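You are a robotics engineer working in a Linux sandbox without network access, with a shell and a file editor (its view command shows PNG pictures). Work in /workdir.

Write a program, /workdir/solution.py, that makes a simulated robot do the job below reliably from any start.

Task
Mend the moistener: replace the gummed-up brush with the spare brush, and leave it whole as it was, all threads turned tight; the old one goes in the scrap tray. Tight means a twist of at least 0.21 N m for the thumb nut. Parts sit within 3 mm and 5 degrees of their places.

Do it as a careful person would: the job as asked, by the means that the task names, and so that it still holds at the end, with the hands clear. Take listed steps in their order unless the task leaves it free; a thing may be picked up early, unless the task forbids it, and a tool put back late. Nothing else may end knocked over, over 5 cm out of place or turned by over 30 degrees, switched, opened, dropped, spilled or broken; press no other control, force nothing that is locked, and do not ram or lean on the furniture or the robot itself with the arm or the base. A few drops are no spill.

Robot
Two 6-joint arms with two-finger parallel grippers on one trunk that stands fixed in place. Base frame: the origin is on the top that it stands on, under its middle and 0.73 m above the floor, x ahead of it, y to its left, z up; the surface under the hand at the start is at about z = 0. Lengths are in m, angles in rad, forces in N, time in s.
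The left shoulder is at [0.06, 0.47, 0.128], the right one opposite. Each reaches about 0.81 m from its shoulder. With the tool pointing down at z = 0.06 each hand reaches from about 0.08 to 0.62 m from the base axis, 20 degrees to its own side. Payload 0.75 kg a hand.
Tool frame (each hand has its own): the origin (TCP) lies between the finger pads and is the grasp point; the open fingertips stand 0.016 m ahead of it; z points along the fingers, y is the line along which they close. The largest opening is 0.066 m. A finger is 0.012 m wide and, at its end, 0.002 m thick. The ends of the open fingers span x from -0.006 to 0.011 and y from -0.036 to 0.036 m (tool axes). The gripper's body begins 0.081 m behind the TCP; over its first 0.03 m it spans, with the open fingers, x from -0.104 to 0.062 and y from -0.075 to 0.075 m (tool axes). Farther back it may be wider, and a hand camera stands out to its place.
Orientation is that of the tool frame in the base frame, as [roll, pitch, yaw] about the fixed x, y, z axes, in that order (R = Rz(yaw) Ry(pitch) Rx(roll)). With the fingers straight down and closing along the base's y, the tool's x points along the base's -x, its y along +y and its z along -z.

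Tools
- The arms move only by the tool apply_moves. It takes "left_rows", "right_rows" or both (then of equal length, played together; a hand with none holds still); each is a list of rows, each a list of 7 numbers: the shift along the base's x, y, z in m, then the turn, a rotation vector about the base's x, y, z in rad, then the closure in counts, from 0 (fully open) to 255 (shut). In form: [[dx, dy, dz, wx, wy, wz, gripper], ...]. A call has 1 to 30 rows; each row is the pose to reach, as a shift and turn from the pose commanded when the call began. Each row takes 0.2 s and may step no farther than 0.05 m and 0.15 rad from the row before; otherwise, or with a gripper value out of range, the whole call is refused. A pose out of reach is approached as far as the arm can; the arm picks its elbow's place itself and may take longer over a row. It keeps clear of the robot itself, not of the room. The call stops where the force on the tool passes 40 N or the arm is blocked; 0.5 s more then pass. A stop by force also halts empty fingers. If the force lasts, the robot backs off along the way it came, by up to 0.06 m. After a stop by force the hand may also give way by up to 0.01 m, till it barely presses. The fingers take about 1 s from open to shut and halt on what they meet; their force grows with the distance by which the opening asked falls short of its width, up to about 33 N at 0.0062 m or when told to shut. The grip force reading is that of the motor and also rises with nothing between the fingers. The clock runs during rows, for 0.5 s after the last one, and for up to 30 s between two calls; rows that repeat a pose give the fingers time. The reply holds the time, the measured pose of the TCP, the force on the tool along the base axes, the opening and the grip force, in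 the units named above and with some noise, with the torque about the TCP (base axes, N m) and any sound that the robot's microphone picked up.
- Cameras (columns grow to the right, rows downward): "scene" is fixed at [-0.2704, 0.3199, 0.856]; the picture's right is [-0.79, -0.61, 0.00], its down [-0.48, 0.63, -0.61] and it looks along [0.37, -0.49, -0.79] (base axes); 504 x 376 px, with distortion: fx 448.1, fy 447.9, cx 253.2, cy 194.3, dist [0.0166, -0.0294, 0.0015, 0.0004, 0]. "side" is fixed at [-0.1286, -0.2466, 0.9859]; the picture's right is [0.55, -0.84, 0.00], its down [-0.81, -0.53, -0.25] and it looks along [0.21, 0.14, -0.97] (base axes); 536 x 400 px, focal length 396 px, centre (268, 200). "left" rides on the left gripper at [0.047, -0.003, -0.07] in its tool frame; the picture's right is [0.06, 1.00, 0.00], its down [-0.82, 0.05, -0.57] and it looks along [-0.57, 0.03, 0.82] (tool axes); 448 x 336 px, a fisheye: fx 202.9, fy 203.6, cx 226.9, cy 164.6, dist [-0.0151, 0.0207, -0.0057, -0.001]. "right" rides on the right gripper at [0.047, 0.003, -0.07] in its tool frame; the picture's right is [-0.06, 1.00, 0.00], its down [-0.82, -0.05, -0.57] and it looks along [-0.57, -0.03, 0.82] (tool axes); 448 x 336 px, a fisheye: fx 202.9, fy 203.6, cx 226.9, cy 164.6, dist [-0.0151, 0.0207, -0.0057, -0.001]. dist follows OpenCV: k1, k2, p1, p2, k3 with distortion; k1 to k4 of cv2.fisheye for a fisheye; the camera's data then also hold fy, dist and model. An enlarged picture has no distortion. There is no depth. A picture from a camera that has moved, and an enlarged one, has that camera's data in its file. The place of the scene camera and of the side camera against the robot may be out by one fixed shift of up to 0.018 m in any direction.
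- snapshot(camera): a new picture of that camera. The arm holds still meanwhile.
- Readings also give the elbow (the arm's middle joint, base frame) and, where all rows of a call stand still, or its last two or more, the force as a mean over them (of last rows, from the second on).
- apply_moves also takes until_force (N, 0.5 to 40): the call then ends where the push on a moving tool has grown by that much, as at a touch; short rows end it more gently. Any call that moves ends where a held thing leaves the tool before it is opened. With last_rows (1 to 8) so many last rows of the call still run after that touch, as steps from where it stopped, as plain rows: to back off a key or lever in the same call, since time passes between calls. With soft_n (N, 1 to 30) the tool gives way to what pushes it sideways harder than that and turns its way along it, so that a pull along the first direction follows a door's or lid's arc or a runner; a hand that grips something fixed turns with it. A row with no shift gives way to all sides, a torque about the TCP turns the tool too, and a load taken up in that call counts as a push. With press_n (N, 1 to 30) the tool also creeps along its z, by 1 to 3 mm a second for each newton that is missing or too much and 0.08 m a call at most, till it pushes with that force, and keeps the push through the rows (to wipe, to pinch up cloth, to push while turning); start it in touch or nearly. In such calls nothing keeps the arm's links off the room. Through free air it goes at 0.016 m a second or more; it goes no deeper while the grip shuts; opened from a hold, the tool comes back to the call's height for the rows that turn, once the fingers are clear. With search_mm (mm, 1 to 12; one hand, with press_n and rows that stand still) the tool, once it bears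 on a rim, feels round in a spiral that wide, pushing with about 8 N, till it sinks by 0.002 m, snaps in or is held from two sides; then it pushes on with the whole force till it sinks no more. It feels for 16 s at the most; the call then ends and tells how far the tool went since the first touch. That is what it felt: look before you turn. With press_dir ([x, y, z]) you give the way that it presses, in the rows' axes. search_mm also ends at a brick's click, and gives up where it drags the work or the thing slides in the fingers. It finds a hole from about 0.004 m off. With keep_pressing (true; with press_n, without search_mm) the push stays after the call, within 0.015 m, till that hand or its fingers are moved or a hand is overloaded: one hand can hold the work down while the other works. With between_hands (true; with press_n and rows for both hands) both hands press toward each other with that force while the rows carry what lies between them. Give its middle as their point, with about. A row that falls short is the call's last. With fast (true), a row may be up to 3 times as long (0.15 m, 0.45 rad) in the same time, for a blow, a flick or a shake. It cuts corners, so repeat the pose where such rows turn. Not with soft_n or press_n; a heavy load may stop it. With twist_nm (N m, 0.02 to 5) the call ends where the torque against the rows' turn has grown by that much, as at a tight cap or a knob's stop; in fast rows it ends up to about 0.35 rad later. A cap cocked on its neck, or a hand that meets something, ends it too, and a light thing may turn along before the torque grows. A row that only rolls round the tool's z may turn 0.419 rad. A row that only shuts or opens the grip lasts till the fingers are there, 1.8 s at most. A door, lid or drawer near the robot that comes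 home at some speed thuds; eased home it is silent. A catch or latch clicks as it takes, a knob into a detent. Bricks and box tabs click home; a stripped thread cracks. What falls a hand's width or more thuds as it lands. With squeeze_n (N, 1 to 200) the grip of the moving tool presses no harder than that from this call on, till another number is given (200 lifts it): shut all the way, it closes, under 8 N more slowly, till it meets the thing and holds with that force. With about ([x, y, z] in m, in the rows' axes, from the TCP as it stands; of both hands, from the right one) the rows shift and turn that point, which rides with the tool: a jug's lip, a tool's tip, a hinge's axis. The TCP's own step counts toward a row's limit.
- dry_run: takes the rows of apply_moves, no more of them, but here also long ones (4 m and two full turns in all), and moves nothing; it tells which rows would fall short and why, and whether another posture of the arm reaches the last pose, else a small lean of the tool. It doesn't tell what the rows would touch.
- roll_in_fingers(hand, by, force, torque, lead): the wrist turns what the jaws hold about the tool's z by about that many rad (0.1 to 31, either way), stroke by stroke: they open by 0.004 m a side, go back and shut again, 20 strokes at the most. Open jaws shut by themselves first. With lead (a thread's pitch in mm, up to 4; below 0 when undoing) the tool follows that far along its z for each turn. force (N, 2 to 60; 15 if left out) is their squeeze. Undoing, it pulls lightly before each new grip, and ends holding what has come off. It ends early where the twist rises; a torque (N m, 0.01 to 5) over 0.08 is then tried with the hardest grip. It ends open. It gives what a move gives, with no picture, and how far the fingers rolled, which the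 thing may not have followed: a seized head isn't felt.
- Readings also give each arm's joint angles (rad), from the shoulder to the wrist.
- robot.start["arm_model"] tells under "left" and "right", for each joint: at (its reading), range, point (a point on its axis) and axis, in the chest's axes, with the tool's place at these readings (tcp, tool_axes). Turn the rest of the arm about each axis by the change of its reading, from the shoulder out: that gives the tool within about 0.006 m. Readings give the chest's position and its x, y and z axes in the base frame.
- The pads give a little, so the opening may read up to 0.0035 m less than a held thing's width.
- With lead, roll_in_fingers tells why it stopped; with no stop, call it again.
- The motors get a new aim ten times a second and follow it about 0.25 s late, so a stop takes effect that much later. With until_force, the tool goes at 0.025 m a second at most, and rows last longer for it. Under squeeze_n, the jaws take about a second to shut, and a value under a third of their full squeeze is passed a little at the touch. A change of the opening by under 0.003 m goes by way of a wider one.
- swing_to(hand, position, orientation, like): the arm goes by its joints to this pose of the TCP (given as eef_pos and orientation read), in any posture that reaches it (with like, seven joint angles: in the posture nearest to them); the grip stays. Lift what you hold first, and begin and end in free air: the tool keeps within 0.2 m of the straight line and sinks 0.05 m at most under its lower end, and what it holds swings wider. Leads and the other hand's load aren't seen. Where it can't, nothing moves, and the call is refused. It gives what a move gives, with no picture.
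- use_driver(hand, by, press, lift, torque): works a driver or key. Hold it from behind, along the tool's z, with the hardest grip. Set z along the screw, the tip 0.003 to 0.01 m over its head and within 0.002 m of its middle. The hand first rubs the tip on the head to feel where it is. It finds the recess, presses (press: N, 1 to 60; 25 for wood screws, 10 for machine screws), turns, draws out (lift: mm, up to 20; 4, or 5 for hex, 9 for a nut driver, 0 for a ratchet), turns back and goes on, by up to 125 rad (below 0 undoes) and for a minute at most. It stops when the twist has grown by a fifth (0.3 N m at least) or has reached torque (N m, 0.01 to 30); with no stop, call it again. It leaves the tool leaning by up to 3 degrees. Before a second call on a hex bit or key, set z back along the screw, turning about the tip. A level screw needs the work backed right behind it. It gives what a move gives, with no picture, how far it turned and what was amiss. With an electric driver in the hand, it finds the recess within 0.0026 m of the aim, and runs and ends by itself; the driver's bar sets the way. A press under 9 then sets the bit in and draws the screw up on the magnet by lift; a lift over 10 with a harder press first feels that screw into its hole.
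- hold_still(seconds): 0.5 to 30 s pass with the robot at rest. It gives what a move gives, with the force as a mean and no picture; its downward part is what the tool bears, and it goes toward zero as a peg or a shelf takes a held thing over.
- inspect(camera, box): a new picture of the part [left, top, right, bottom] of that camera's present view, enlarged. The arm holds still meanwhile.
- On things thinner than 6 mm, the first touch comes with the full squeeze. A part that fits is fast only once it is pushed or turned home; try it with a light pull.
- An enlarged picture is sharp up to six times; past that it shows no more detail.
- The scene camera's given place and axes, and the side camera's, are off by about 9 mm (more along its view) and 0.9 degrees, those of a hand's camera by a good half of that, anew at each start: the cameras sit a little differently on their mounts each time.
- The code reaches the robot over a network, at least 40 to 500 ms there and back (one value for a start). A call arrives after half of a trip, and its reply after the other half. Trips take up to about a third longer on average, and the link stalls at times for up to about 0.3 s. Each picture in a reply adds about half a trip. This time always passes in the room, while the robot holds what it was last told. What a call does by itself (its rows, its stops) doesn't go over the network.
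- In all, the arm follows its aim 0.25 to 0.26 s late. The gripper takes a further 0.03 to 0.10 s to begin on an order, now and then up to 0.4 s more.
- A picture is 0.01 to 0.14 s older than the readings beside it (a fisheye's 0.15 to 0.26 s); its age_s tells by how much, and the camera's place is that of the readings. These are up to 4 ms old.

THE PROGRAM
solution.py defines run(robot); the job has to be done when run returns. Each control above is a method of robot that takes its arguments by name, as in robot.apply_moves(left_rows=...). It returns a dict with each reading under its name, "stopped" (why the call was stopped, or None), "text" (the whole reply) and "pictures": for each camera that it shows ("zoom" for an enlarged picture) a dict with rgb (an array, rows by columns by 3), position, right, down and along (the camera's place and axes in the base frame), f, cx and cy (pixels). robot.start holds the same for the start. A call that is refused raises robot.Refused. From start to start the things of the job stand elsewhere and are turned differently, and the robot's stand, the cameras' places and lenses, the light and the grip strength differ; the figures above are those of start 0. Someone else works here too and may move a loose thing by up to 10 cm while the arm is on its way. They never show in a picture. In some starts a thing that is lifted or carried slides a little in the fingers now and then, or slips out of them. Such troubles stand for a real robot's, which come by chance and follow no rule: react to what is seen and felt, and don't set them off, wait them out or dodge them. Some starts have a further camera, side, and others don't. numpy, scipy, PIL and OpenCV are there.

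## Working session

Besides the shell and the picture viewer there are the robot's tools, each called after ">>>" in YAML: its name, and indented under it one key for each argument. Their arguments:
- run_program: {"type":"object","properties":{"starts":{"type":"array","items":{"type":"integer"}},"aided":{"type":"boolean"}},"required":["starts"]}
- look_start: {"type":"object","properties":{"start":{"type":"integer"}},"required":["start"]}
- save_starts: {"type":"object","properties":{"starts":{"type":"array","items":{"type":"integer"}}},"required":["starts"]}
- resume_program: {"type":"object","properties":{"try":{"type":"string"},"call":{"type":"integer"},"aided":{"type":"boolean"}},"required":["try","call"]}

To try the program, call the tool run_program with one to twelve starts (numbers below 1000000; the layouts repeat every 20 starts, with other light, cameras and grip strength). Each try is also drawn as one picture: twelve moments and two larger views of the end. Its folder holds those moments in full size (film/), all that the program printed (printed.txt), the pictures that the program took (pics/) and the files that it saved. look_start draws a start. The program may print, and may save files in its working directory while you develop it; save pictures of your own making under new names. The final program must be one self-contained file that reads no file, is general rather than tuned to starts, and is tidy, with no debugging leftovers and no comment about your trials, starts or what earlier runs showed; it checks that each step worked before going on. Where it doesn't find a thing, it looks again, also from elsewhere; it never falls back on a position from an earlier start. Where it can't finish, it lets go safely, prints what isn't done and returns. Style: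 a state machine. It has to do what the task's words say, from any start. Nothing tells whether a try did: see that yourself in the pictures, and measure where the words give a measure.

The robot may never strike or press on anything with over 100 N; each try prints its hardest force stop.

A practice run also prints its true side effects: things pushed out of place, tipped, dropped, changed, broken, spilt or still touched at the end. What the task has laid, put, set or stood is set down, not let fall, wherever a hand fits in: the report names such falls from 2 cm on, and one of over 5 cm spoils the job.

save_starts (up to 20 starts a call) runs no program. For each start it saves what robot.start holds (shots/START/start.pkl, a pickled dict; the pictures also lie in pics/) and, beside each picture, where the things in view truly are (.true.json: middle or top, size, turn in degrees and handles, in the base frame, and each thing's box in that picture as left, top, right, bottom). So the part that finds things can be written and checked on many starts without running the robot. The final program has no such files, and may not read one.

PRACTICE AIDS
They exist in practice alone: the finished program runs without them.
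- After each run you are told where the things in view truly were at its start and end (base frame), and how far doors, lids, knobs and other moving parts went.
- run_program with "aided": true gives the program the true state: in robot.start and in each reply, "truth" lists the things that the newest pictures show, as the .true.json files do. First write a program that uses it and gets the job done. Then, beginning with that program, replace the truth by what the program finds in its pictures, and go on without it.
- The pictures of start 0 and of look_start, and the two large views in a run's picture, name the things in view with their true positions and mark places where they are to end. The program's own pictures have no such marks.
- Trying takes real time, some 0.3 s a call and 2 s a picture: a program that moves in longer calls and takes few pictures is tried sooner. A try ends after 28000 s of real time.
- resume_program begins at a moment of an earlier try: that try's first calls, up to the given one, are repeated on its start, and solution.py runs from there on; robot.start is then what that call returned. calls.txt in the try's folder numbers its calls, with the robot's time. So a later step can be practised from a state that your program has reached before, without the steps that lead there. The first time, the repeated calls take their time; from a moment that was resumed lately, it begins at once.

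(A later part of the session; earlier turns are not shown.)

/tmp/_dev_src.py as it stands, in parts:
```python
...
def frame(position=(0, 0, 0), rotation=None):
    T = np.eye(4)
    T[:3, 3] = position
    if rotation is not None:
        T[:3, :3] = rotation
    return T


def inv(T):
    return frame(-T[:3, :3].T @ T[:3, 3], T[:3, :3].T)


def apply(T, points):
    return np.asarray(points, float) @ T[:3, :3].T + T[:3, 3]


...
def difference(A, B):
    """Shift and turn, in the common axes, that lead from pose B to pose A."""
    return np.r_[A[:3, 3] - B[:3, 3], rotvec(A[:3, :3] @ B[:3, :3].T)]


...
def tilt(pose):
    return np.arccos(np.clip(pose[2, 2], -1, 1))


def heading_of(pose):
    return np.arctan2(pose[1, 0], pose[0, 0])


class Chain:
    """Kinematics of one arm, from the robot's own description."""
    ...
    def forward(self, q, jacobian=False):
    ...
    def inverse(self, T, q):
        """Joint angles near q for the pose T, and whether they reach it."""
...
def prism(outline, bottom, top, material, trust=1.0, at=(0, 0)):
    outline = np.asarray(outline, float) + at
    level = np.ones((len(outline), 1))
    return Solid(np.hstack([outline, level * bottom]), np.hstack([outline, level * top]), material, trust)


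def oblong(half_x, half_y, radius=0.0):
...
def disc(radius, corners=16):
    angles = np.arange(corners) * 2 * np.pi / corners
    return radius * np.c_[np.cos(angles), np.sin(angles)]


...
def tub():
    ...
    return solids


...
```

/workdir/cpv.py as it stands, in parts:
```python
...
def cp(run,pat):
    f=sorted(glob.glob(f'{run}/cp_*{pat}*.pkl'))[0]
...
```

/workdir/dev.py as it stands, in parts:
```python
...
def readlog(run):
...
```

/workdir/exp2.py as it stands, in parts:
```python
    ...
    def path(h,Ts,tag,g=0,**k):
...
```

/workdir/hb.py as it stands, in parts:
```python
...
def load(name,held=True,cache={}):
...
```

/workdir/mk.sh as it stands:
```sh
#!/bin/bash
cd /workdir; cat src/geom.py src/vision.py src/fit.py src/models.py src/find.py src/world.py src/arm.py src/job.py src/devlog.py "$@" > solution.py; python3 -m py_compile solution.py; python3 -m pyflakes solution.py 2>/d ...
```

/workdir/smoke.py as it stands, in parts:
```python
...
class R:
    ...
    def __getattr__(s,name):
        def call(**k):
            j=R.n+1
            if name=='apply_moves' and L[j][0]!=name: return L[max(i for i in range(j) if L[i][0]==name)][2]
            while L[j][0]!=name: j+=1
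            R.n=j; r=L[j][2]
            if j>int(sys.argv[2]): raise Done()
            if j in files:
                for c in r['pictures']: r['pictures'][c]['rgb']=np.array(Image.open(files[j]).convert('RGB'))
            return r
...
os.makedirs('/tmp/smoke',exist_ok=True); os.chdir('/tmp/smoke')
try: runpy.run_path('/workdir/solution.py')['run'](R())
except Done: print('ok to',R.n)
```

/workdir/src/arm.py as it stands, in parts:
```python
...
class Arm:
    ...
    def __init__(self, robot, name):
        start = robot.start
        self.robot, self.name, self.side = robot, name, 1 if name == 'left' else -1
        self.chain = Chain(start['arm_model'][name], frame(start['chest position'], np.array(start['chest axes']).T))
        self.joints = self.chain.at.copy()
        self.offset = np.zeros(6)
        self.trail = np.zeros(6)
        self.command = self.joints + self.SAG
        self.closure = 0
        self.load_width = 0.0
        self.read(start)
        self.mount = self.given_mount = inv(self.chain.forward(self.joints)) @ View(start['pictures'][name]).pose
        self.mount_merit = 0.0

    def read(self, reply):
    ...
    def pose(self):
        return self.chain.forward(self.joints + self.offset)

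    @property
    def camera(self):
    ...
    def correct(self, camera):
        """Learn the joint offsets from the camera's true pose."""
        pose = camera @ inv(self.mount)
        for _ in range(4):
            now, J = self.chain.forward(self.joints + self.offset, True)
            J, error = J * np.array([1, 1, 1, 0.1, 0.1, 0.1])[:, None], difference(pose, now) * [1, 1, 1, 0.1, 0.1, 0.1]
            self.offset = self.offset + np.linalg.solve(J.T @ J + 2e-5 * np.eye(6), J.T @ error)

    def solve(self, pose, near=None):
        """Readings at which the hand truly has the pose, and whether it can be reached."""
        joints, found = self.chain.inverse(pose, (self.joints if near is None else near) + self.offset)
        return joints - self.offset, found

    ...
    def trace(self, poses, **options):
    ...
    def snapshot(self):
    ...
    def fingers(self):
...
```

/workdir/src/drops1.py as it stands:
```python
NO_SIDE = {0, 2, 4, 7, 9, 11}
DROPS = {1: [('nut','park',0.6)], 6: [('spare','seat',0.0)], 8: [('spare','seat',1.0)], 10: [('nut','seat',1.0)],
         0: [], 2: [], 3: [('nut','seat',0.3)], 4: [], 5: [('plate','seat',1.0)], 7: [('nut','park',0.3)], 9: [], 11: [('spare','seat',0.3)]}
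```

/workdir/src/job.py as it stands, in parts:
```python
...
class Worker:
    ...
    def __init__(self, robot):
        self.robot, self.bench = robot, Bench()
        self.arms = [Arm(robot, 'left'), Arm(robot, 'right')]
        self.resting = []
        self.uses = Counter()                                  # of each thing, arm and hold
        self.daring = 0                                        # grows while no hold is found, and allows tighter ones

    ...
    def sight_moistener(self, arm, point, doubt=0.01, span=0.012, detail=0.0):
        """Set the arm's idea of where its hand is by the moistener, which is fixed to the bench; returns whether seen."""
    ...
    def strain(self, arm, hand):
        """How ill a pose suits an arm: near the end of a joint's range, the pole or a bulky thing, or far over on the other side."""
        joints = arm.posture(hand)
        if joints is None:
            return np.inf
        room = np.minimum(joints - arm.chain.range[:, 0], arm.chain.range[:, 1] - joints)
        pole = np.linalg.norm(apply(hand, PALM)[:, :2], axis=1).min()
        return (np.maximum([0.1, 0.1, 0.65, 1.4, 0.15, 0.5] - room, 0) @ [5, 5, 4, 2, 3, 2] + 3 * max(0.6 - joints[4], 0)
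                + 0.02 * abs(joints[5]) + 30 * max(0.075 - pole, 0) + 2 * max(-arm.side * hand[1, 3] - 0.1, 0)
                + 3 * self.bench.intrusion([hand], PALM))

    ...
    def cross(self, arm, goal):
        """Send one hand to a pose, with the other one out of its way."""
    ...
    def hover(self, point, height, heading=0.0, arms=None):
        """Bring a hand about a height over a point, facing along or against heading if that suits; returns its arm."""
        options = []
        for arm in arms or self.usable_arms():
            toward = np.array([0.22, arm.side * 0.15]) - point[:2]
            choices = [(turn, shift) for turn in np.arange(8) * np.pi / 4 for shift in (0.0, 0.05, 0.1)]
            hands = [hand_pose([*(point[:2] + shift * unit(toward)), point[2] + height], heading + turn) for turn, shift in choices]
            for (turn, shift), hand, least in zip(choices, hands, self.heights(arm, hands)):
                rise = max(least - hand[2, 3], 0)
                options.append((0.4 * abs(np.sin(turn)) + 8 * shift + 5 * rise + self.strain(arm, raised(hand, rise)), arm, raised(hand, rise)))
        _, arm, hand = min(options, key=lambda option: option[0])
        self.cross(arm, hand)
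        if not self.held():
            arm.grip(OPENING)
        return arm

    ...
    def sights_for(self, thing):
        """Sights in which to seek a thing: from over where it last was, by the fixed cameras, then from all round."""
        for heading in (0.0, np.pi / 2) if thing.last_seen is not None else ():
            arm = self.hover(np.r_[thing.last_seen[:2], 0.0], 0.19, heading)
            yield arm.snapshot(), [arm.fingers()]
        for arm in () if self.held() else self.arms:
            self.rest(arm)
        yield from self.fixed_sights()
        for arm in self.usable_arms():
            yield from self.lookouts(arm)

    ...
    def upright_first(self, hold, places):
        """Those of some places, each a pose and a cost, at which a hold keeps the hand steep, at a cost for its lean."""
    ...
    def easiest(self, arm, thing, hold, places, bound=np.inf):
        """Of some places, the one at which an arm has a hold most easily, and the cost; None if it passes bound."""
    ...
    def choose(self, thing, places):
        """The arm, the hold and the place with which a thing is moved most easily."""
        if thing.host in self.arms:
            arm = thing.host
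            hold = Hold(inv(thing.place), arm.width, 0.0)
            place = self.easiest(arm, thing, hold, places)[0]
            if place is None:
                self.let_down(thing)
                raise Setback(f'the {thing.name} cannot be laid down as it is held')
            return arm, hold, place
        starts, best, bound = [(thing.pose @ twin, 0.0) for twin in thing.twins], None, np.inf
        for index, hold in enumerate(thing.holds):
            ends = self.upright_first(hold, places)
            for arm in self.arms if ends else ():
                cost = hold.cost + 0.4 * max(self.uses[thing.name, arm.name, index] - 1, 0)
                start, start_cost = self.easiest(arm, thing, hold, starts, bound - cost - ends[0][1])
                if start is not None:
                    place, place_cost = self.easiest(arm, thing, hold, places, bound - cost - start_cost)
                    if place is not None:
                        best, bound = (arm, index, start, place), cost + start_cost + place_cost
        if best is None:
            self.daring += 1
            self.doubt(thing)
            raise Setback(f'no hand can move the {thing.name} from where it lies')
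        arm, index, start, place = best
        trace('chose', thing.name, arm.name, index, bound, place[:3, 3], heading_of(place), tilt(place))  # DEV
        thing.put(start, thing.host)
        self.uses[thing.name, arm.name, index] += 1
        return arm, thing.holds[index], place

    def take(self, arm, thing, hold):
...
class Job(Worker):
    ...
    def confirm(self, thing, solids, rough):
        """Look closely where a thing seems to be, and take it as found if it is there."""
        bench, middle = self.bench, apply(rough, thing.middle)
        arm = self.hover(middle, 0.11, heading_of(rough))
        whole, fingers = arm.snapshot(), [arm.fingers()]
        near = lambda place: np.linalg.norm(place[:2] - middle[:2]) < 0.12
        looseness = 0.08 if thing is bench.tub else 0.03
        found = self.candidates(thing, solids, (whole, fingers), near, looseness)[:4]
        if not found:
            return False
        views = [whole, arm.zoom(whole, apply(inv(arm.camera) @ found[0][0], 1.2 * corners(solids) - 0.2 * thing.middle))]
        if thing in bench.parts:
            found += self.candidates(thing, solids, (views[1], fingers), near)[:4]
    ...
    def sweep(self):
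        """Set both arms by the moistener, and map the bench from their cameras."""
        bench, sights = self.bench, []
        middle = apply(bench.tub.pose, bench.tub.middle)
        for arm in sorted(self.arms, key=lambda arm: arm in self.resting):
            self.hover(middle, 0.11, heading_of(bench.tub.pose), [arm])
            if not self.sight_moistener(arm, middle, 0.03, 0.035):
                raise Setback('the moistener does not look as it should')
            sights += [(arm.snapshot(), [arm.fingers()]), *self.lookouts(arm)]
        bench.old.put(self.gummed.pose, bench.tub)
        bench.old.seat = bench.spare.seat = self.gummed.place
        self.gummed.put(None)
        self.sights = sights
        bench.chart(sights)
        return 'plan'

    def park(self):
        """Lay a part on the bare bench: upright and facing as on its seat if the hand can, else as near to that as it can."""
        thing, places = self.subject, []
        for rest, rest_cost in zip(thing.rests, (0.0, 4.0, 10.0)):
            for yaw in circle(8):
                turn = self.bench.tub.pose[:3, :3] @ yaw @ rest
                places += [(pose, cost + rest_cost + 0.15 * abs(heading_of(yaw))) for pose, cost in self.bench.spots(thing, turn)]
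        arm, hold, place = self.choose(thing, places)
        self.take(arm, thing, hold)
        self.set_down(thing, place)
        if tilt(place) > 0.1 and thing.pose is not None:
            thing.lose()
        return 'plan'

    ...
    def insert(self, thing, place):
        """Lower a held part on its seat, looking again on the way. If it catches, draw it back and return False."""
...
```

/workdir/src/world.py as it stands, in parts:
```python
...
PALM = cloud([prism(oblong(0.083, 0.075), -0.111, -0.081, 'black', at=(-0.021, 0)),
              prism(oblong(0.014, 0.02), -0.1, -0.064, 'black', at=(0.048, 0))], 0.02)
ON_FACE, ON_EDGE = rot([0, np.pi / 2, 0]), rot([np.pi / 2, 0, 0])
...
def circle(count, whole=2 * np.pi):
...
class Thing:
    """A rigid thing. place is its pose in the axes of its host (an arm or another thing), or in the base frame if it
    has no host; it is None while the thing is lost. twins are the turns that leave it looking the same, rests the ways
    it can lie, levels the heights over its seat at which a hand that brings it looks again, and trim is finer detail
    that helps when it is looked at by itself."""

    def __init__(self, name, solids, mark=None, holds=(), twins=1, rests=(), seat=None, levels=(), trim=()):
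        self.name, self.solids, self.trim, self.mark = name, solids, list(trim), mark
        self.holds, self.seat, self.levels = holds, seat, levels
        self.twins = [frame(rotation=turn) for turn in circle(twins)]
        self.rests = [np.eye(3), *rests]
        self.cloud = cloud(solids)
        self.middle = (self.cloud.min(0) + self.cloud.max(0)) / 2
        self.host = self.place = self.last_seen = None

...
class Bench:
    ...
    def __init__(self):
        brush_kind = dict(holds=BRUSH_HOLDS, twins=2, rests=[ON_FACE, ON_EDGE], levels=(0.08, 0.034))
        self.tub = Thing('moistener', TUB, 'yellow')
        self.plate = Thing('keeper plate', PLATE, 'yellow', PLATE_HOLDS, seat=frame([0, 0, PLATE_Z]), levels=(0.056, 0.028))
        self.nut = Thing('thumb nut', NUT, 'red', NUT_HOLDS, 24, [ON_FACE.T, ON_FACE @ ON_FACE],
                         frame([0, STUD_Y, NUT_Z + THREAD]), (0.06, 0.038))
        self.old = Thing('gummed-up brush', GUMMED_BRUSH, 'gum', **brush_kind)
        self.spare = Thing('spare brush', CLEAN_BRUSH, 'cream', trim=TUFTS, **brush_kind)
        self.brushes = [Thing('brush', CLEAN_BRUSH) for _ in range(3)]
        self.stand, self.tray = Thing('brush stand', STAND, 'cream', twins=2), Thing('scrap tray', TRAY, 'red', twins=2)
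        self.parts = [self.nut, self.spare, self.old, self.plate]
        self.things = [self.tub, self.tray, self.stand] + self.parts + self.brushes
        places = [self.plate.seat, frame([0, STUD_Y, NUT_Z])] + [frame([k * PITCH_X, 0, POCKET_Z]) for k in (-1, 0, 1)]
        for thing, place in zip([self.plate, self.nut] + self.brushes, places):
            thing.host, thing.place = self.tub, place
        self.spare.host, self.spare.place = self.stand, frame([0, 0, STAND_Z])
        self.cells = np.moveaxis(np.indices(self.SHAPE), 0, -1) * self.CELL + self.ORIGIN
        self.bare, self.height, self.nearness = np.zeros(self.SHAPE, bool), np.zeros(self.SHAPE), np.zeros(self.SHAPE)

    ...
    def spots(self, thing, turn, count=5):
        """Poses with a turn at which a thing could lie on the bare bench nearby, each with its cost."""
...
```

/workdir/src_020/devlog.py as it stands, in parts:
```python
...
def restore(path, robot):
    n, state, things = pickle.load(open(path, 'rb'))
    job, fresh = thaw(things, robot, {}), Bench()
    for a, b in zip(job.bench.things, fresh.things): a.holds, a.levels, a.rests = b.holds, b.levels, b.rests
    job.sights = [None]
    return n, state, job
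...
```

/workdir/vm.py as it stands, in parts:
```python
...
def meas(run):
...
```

```bash
cd /workdir && cat > kf.py <<'E'
from vm import *
import os
def gather():
    D=[]
    for run in sorted(glob.glob('runs/01[678]_*')+glob.glob('runs/02[01]_*')):
        L=readlog(run); st=L[0][2]
        try: cp=sorted(glob.glob(run+'/cp_*undo_nut*'))[0]
        except IndexError: continue
        tree=pickle.load(open(cp,'rb'))[2]; arms={}
        def walk(x):
            if isinstance(x,tuple) and x and x[0]=='@obj':
                if x[1]=='Arm': arms[x[3]['name']]=x[3]
                for v in x[3].values(): walk(v)
            elif isinstance(x,list):
                for v in x: walk(v)
        walk(tree)
        for a in('left','right'):
            ch=Chain(st['arm_model'][a],frame(st['chest position'],np.array(st['chest axes']).T)); seq=[]
            for m in meas(run):
                if m['arm']!=a or m['things'][0]!='moistener' or m['span']==-1 or m['agreement']<0.55: continue
                r=[x[2] for x in L[:m['n']+1] if a+'_eef_pos' in x[2]][-1]
                q=ch.inverse(frame(r[a+'_eef_pos'],Rotation.from_euler('xyz',r[a+'_orientation']).as_matrix()),np.array(r[a+'_joint angles'])[Chain.JOINTS])[0]
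                seq.append((m['n'],q,m['camera']@m['prior']@inv(m['pose'])@inv(arms[a]['mount'])))
            D.append((run,a,dict(st['arm_model'][a]),frame(st['chest position'],np.array(st['chest axes']).T),seq))
    return D
if not os.path.exists('kf.pkl'): pickle.dump(gather(),open('kf.pkl','wb'))
D=pickle.load(open('kf.pkl','rb'))
def test(sj,ss,qj,qs,r=(0.0003,0.003)):
    E=[];F=[];O=[]
    for run,a,model,chest,seq in D:
        ch=Chain(model,chest); x=np.zeros(9); P=np.diag([sj**2]*6+[ss**2]*3); Q=np.diag([qj**2]*6+[qs**2]*3); R=np.diag([r[0]**2]*3+[r[1]**2]*3); ln=None
        for n,q,T in seq:
            P=P+Q; x0=x.copy()
            for it in range(3):
                now,J=ch.forward(q+x[:6],True); now=frame(x[6:])@now; H=np.c_[J,np.eye(6)[:,:3]]; e=difference(T,now)
                if it==0 and ln is not None: (E if n-ln<22 else F).append(np.linalg.norm(apply(T,[0,0,0.04])-apply(now,[0,0,0.04])))
                K=P@H.T@np.linalg.inv(H@P@H.T+R); x=x0+K@(e+H@(x-x0))
            P=(np.eye(9)-K@H)@P if qj else P; ln=n; O.append(np.abs(x[:6]).max())
    p=lambda v:(np.percentile(v,[50,90,98])*1000).round(1)
    print((sj,ss,qj,qs),'near',p(E),'far',p(F),'offset',p(O))
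for c in [(0.05,0,0,0),(0.03,0.005,0,0),(0.02,0.01,0,0),(0.02,0.02,0,0),(0.03,0.01,0.01,0.001),(0.03,0.01,0.005,0.001),(0.03,0.01,0.01,0.003),(0.03,0.01,0.005,0.003)]: test(*c)
E
python3 kf.py
```

```text
(0.05, 0, 0, 0) near [1.1 2.5 5.3] far [1.4 3.7 9.4] offset [ 58.6 108.2 237.3]
(0.03, 0.005, 0, 0) near [1.  2.2 3.8] far [1.2 2.5 4.8] offset [ 44.3  90.5 116.9]
(0.02, 0.01, 0, 0) near [1.  2.3 3.8] far [1.3 2.7 5. ] offset [ 38.4  90.1 116. ]
(0.02, 0.02, 0, 0) near [1.  2.3 3.9] far [1.3 3.1 5.4] offset [ 36.1  90.1 115.8]
(0.03, 0.01, 0.01, 0.001) near [1.  2.3 3.8] far [1.3 2.5 4.8] offset [ 42.4  90.8 117. ]
(0.03, 0.01, 0.005, 0.001) near [1.  2.3 3.8] far [1.3 2.5 4.8] offset [ 43.1  90.8 116.9]
(0.03, 0.01, 0.01, 0.003) near [1.  2.3 3.8] far [1.2 2.5 4.8] offset [ 41.6  90.3 116. ]
(0.03, 0.01, 0.005, 0.003) near [1.  2.3 3.8] far [1.2 2.6 4.9] offset [ 41.4  90.2 117.2]
```

```bash
cd /workdir && cp -r src src_021 && python3 - <<'E'
def edit(p,*pairs):
    s=open(p).read()
    for a,b in pairs:
        assert s.count(a)==1,(p,s.count(a),a)
        s=s.replace(a,b)
    open(p,'w').write(s)
edit('src/arm.py',
("""the readings plus joint offsets learnt from its camera.\"\"\"""","""the readings plus errors learnt from its camera.\"\"\""""),
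("""        self.offset = np.zeros(6)
""","""        self.offset, self.shift = np.zeros(6), np.zeros(3)
"""),
("return self.chain.forward(self.joints + self.offset)\n","return frame(self.shift) @ self.chain.forward(self.joints + self.offset)\n"),
("""        \"\"\"Learn the joint offsets from the camera's true pose.\"\"\"
        pose = camera @ inv(self.mount)
        for _ in range(4):
            now, J = self.chain.forward(self.joints + self.offset, True)
            J, error = J * np.array([1, 1, 1, 0.1, 0.1, 0.1])[:, None], difference(pose, now) * [1, 1, 1, 0.1, 0.1, 0.1]
            self.offset = self.offset + np.linalg.solve(J.T @ J + 2e-5 * np.eye(6), J.T @ error)
""","""        \"\"\"Learn the offsets of the joints and the shift of the whole arm from the camera's true pose.\"\"\"
        pose = camera @ inv(self.mount)
        doubt, noise = np.diag([0.03] * 6 + [0.005] * 3) ** 2, np.diag([0.0003] * 3 + [0.003] * 3) ** 2
        for _ in range(3):
            J = np.c_[self.chain.forward(self.joints + self.offset, True)[1], np.eye(6, 3)]
            change = doubt @ J.T @ np.linalg.solve(J @ doubt @ J.T + noise, difference(pose, self.pose))
            self.offset, self.shift = self.offset + change[:6], self.shift + change[6:]
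"""),
("self.chain.inverse(pose, (self.joints if near is None else near) + self.offset)","self.chain.inverse(frame(-self.shift) @ pose, (self.joints if near is None else near) + self.offset)"))
edit('src/world.py',
("""              prism(oblong(0.014, 0.02), -0.1, -0.064, 'black', at=(0.048, 0))], 0.02)""",
"""              prism(oblong(0.014, 0.02), -0.1, -0.064, 'black', at=(0.048, 0)),
              prism(disc(0.04, 8), -0.24, -0.111, 'black')], 0.02)"""),
("seat=None, levels=(), trim=()):","seat=None, levels=(), trim=(), aspect=0.0):"),
("self.holds, self.seat, self.levels = holds, seat, levels","self.holds, self.seat, self.levels, self.aspect = holds, seat, levels, aspect"),
("""looks again, and trim is finer detail
    that helps when it is looked at by itself.\"\"\"""","""looks again, trim is finer detail
    that helps when it is looked at by itself, and aspect the heading from which its pose shows best.\"\"\""""),
("levels=(0.08, 0.034))","levels=(0.08, 0.034), aspect=np.pi / 2)"))
edit('src/job.py',
("self.uses = Counter()                                  # of each thing, arm and hold","self.uses = Counter()                                  # of each hold, in all and at each spot"),
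("3 * max(0.6 - joints[4], 0)\n","3 * max(0.6 - joints[4], 0)\n                + max(1.0 - joints[2], 0)\n"),
("""facing along or against heading if that suits; returns its arm.\"\"\"""","""facing along or against heading if that suits; returns its
        arm, or None if no hand gets there.\"\"\""""),
("""        _, arm, hand = min(options, key=lambda option: option[0])
        self.cross(arm, hand)
""","""        cost, arm, hand = min(options, key=lambda option: option[0])
        if cost == np.inf:
            return None
        self.cross(arm, hand)
"""),
("""            arm = self.hover(np.r_[thing.last_seen[:2], 0.0], 0.19, heading)
            yield arm.snapshot(), [arm.fingers()]
""","""            arm = self.hover(np.r_[thing.last_seen[:2], 0.0], 0.19, heading)
            if arm:
                yield arm.snapshot(), [arm.fingers()]
"""),
("""        arm = self.hover(middle, 0.11, heading_of(rough))
""","""        arm = self.hover(middle, 0.11, heading_of(rough) + thing.aspect + (self.visits['search', thing] - 1) * np.pi / 2)
        if not arm:
            return False
"""),
("""            self.hover(middle, 0.11, heading_of(bench.tub.pose), [arm])
            if not self.sight_moistener(arm, middle, 0.03, 0.035):
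""","""            if self.hover(middle, 0.11, heading_of(bench.tub.pose), [arm]) and not self.sight_moistener(arm, middle, 0.03, 0.035):
"""),
("""        for index, hold in enumerate(thing.holds):
""","""        spot = tuple(np.round(apply(thing.pose, thing.middle)[:2] / 0.03))
        for index, hold in enumerate(thing.holds):
"""),
("""                cost = hold.cost + 0.4 * max(self.uses[thing.name, arm.name, index] - 1, 0)
""","""                key = thing.name, arm.name, index
                cost = hold.cost + 0.4 * max(self.uses[key] - 1, 0) + self.uses[key, spot] ** 2
"""),
("best, bound = (arm, index, start, place), cost","best, bound = (arm, hold, key, start, place), cost"),
("arm, index, start, place = best","arm, hold, key, start, place = best"),
("trace('chose', thing.name, arm.name, index,","trace('chose', thing.name, arm.name, key[2],"),
("""        self.uses[thing.name, arm.name, index] += 1
        return arm, thing.holds[index], place
""","""        self.uses.update([key, (key, spot)])
        return arm, hold, place

    def righting(self, thing, pose, bound=8.0):
        \"\"\"How hard it would be to take a thing at a pose in such a way that it can be stood upright.\"\"\"
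        starts = [(pose @ twin, 0.0) for twin in thing.twins]
        for arm, hold in product(self.arms, thing.holds):
            if self.upright_first(hold, [(np.eye(4), 0.0)]):
                bound = self.easiest(arm, thing, hold, starts, bound)[1]
        return bound
"""),
("""        \"\"\"Lay a part on the bare bench: upright and facing as on its seat if the hand can, else as near to that as it can.\"\"\"
        thing, places = self.subject, []
        for rest, rest_cost in zip(thing.rests, (0.0, 4.0, 10.0)):
            for yaw in circle(8):
                turn = self.bench.tub.pose[:3, :3] @ yaw @ rest
                places += [(pose, cost + rest_cost + 0.15 * abs(heading_of(yaw))) for pose, cost in self.bench.spots(thing, turn)]
""","""        \"\"\"Lay a part on the bare bench: upright and facing as on its seat, or else so that it can be righted next.\"\"\"
        thing, places = self.subject, []
        for rest, yaw in product(thing.rests if tilt(thing.pose) > 0.2 else thing.rests[:1], circle(8)):
            for pose, cost in self.bench.spots(thing, self.bench.tub.pose[:3, :3] @ yaw @ rest):
                places.append((pose, cost + (2.0 + self.righting(thing, pose) if tilt(rest) else 0.15 * abs(heading_of(yaw)))))
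"""))
edit('src/devlog.py',("a.holds, a.levels, a.rests = b.holds, b.levels, b.rests","a.holds, a.levels, a.rests, a.aspect = b.holds, b.levels, b.rests, b.aspect\n    for a in job.arms: a.__dict__.setdefault('shift', np.zeros(3))"))
E
./mk.sh src/inject.py src/drops1.py; cat > /tmp/t1.py <<'E'
import sys; sys.path.insert(0,'/workdir')
from cpv import *
import time
class Stop(Exception): pass
def stop(*a): raise Stop()
for run,pat in [('021_start21','0141_park'),('021_start21','0191_park'),('021_start21','0288_park'),('021_start30','0420_park'),('021_start25','seat_spare'),('021_start22','seat_spare'),('021_start31','seat_spare'),('021_start27','seat_spare'),('021_start30','seat_plate'),('021_start28','0280_park')]:
    job=cp('runs/'+run,pat); job.take=job.cross=stop; t=time.time(); print(run,pat,end=' ')
    try: getattr(job,'park' if 'park' in pat else 'seat')()
    except Stop: print('    %.1f s'%(time.time()-t))
E
python3 /tmp/t1.py 2>&1 | tail -24 | cut -c1-170
```

```text
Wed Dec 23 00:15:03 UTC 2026
021_start21 0141_park chose thumb nut right 6 4.34 [ 0.108 -0.17   0.014] -3.14 1.57
    26.5 s
021_start21 0191_park chose thumb nut right 6 4.36 [ 0.098 -0.17   0.014] -3.14 1.57
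    28.9 s
021_start21 0288_park chose thumb nut right 6 4.26 [ 0.191 -0.281  0.014] 2.36 1.57
    24.7 s
021_start30 0420_park chose thumb nut right 6 6.23 [ 0.122 -0.26   0.014] -0.0137 1.57
    21.6 s
021_start25 seat_spare chose spare brush right 1 0.287 [0.238 0.035 0.008] 0.0072 0
    0.8 s
021_start22 seat_spare chose spare brush right 1 0.297 [0.246 0.052 0.008] 0.0153 0
    0.8 s
021_start31 seat_spare chose spare brush right 2 0.647 [0.288 0.05  0.008] 0.0434 0
    2.5 s
021_start27 seat_spare chose spare brush right 0 0.162 [ 0.293 -0.005  0.008] -0.0138 0
    0.8 s
021_start30 seat_plate chose keeper plate left 0 0.34 [ 0.186 -0.102  0.038] -0.0137 0
    0.6 s
021_start28 0280_park chose spare brush right 9 1.2 [ 0.18 -0.07  0.  ] -0.00959 0
    1.1 s
```

```bash
cd /workdir && cat > src/drops1.py <<'E'
NO_SIDE = {12, 14, 16, 18, 5, 19}
DROPS = {1: [('nut','park',0.6)], 8: [('spare','seat',1.0)], 12: [('nut','park',0.8)], 13: [('plate','park',0.6)], 14: [('old','scrap',0.2)],
         15: [('spare','seat',0.8)], 17: [('nut','seat',0.7)], 19: [('plate','seat',0.3)]}
E
./mk.sh src/inject.py src/drops1.py; timeout 280 python3 smoke.py runs/021_start29 110 2>&1 | awk '!s[$0]++' | tail -4 | cut -c1-200; grep -c . /tmp/smoke/trace.txt; grep '==' /tmp/smoke/trace.txt | head -8
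```

```text
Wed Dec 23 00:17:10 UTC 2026
Setback in survey: 'left'.
Setback in survey: 'right'.
Not done: the gummed-up brush is not in the scrap tray; the spare brush is not in the moistener; the thumb nut is not tight.
calls 32 real 6 {('survey', ''): 9}
14
0 == survey real 0 cpu 0
10 == survey real 3 cpu 3
12 == survey real 3 cpu 3
14 == survey real 3 cpu 3
16 == survey real 3 cpu 4
18 == survey real 3 cpu 4
20 == survey real 3 cpu 4
22 == survey real 3 cpu 4
```

```bash
cd /workdir && sed -i "s/while L\[j\]\[0\]!=name: j+=1/while L[j][0]!=name or (name!='apply_moves' and L[j][1]['camera']!=k['camera']): j+=1/; s/^try: runpy.run_path('\/workdir\/solution.py')\['run'\](R())/G=runpy.run_path('\/workdir\/solution.py'); G['Arm'].miss=lambda *a:(0,0,0)\ntry: G['run'](R())/" smoke.py && for r in 021_start23 021_start26; do timeout 280 python3 smoke.py runs/$r 110 2>&1 | awk '!s[$0]++' | tail -3 | cut -c1-200; grep '==' /tmp/smoke/trace.txt | cut -d' ' -f1,3 | tr '\n' ' '; done
```

```text
Setback in undo_nut: the fingers missed the thumb nut.
ok to 129
0 survey 12 search_moistener 18 sweep 46 search_tray 53 search_stand 61 undo_nut_nut 75 search_nut Setback in undo_nut: the fingers missed the thumb nut.
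ok to 118
0 survey 11 search_moistener 17 sweep 42 search_tray 48 search_stand 56 undo_nut_nut 69 search_nut 
```

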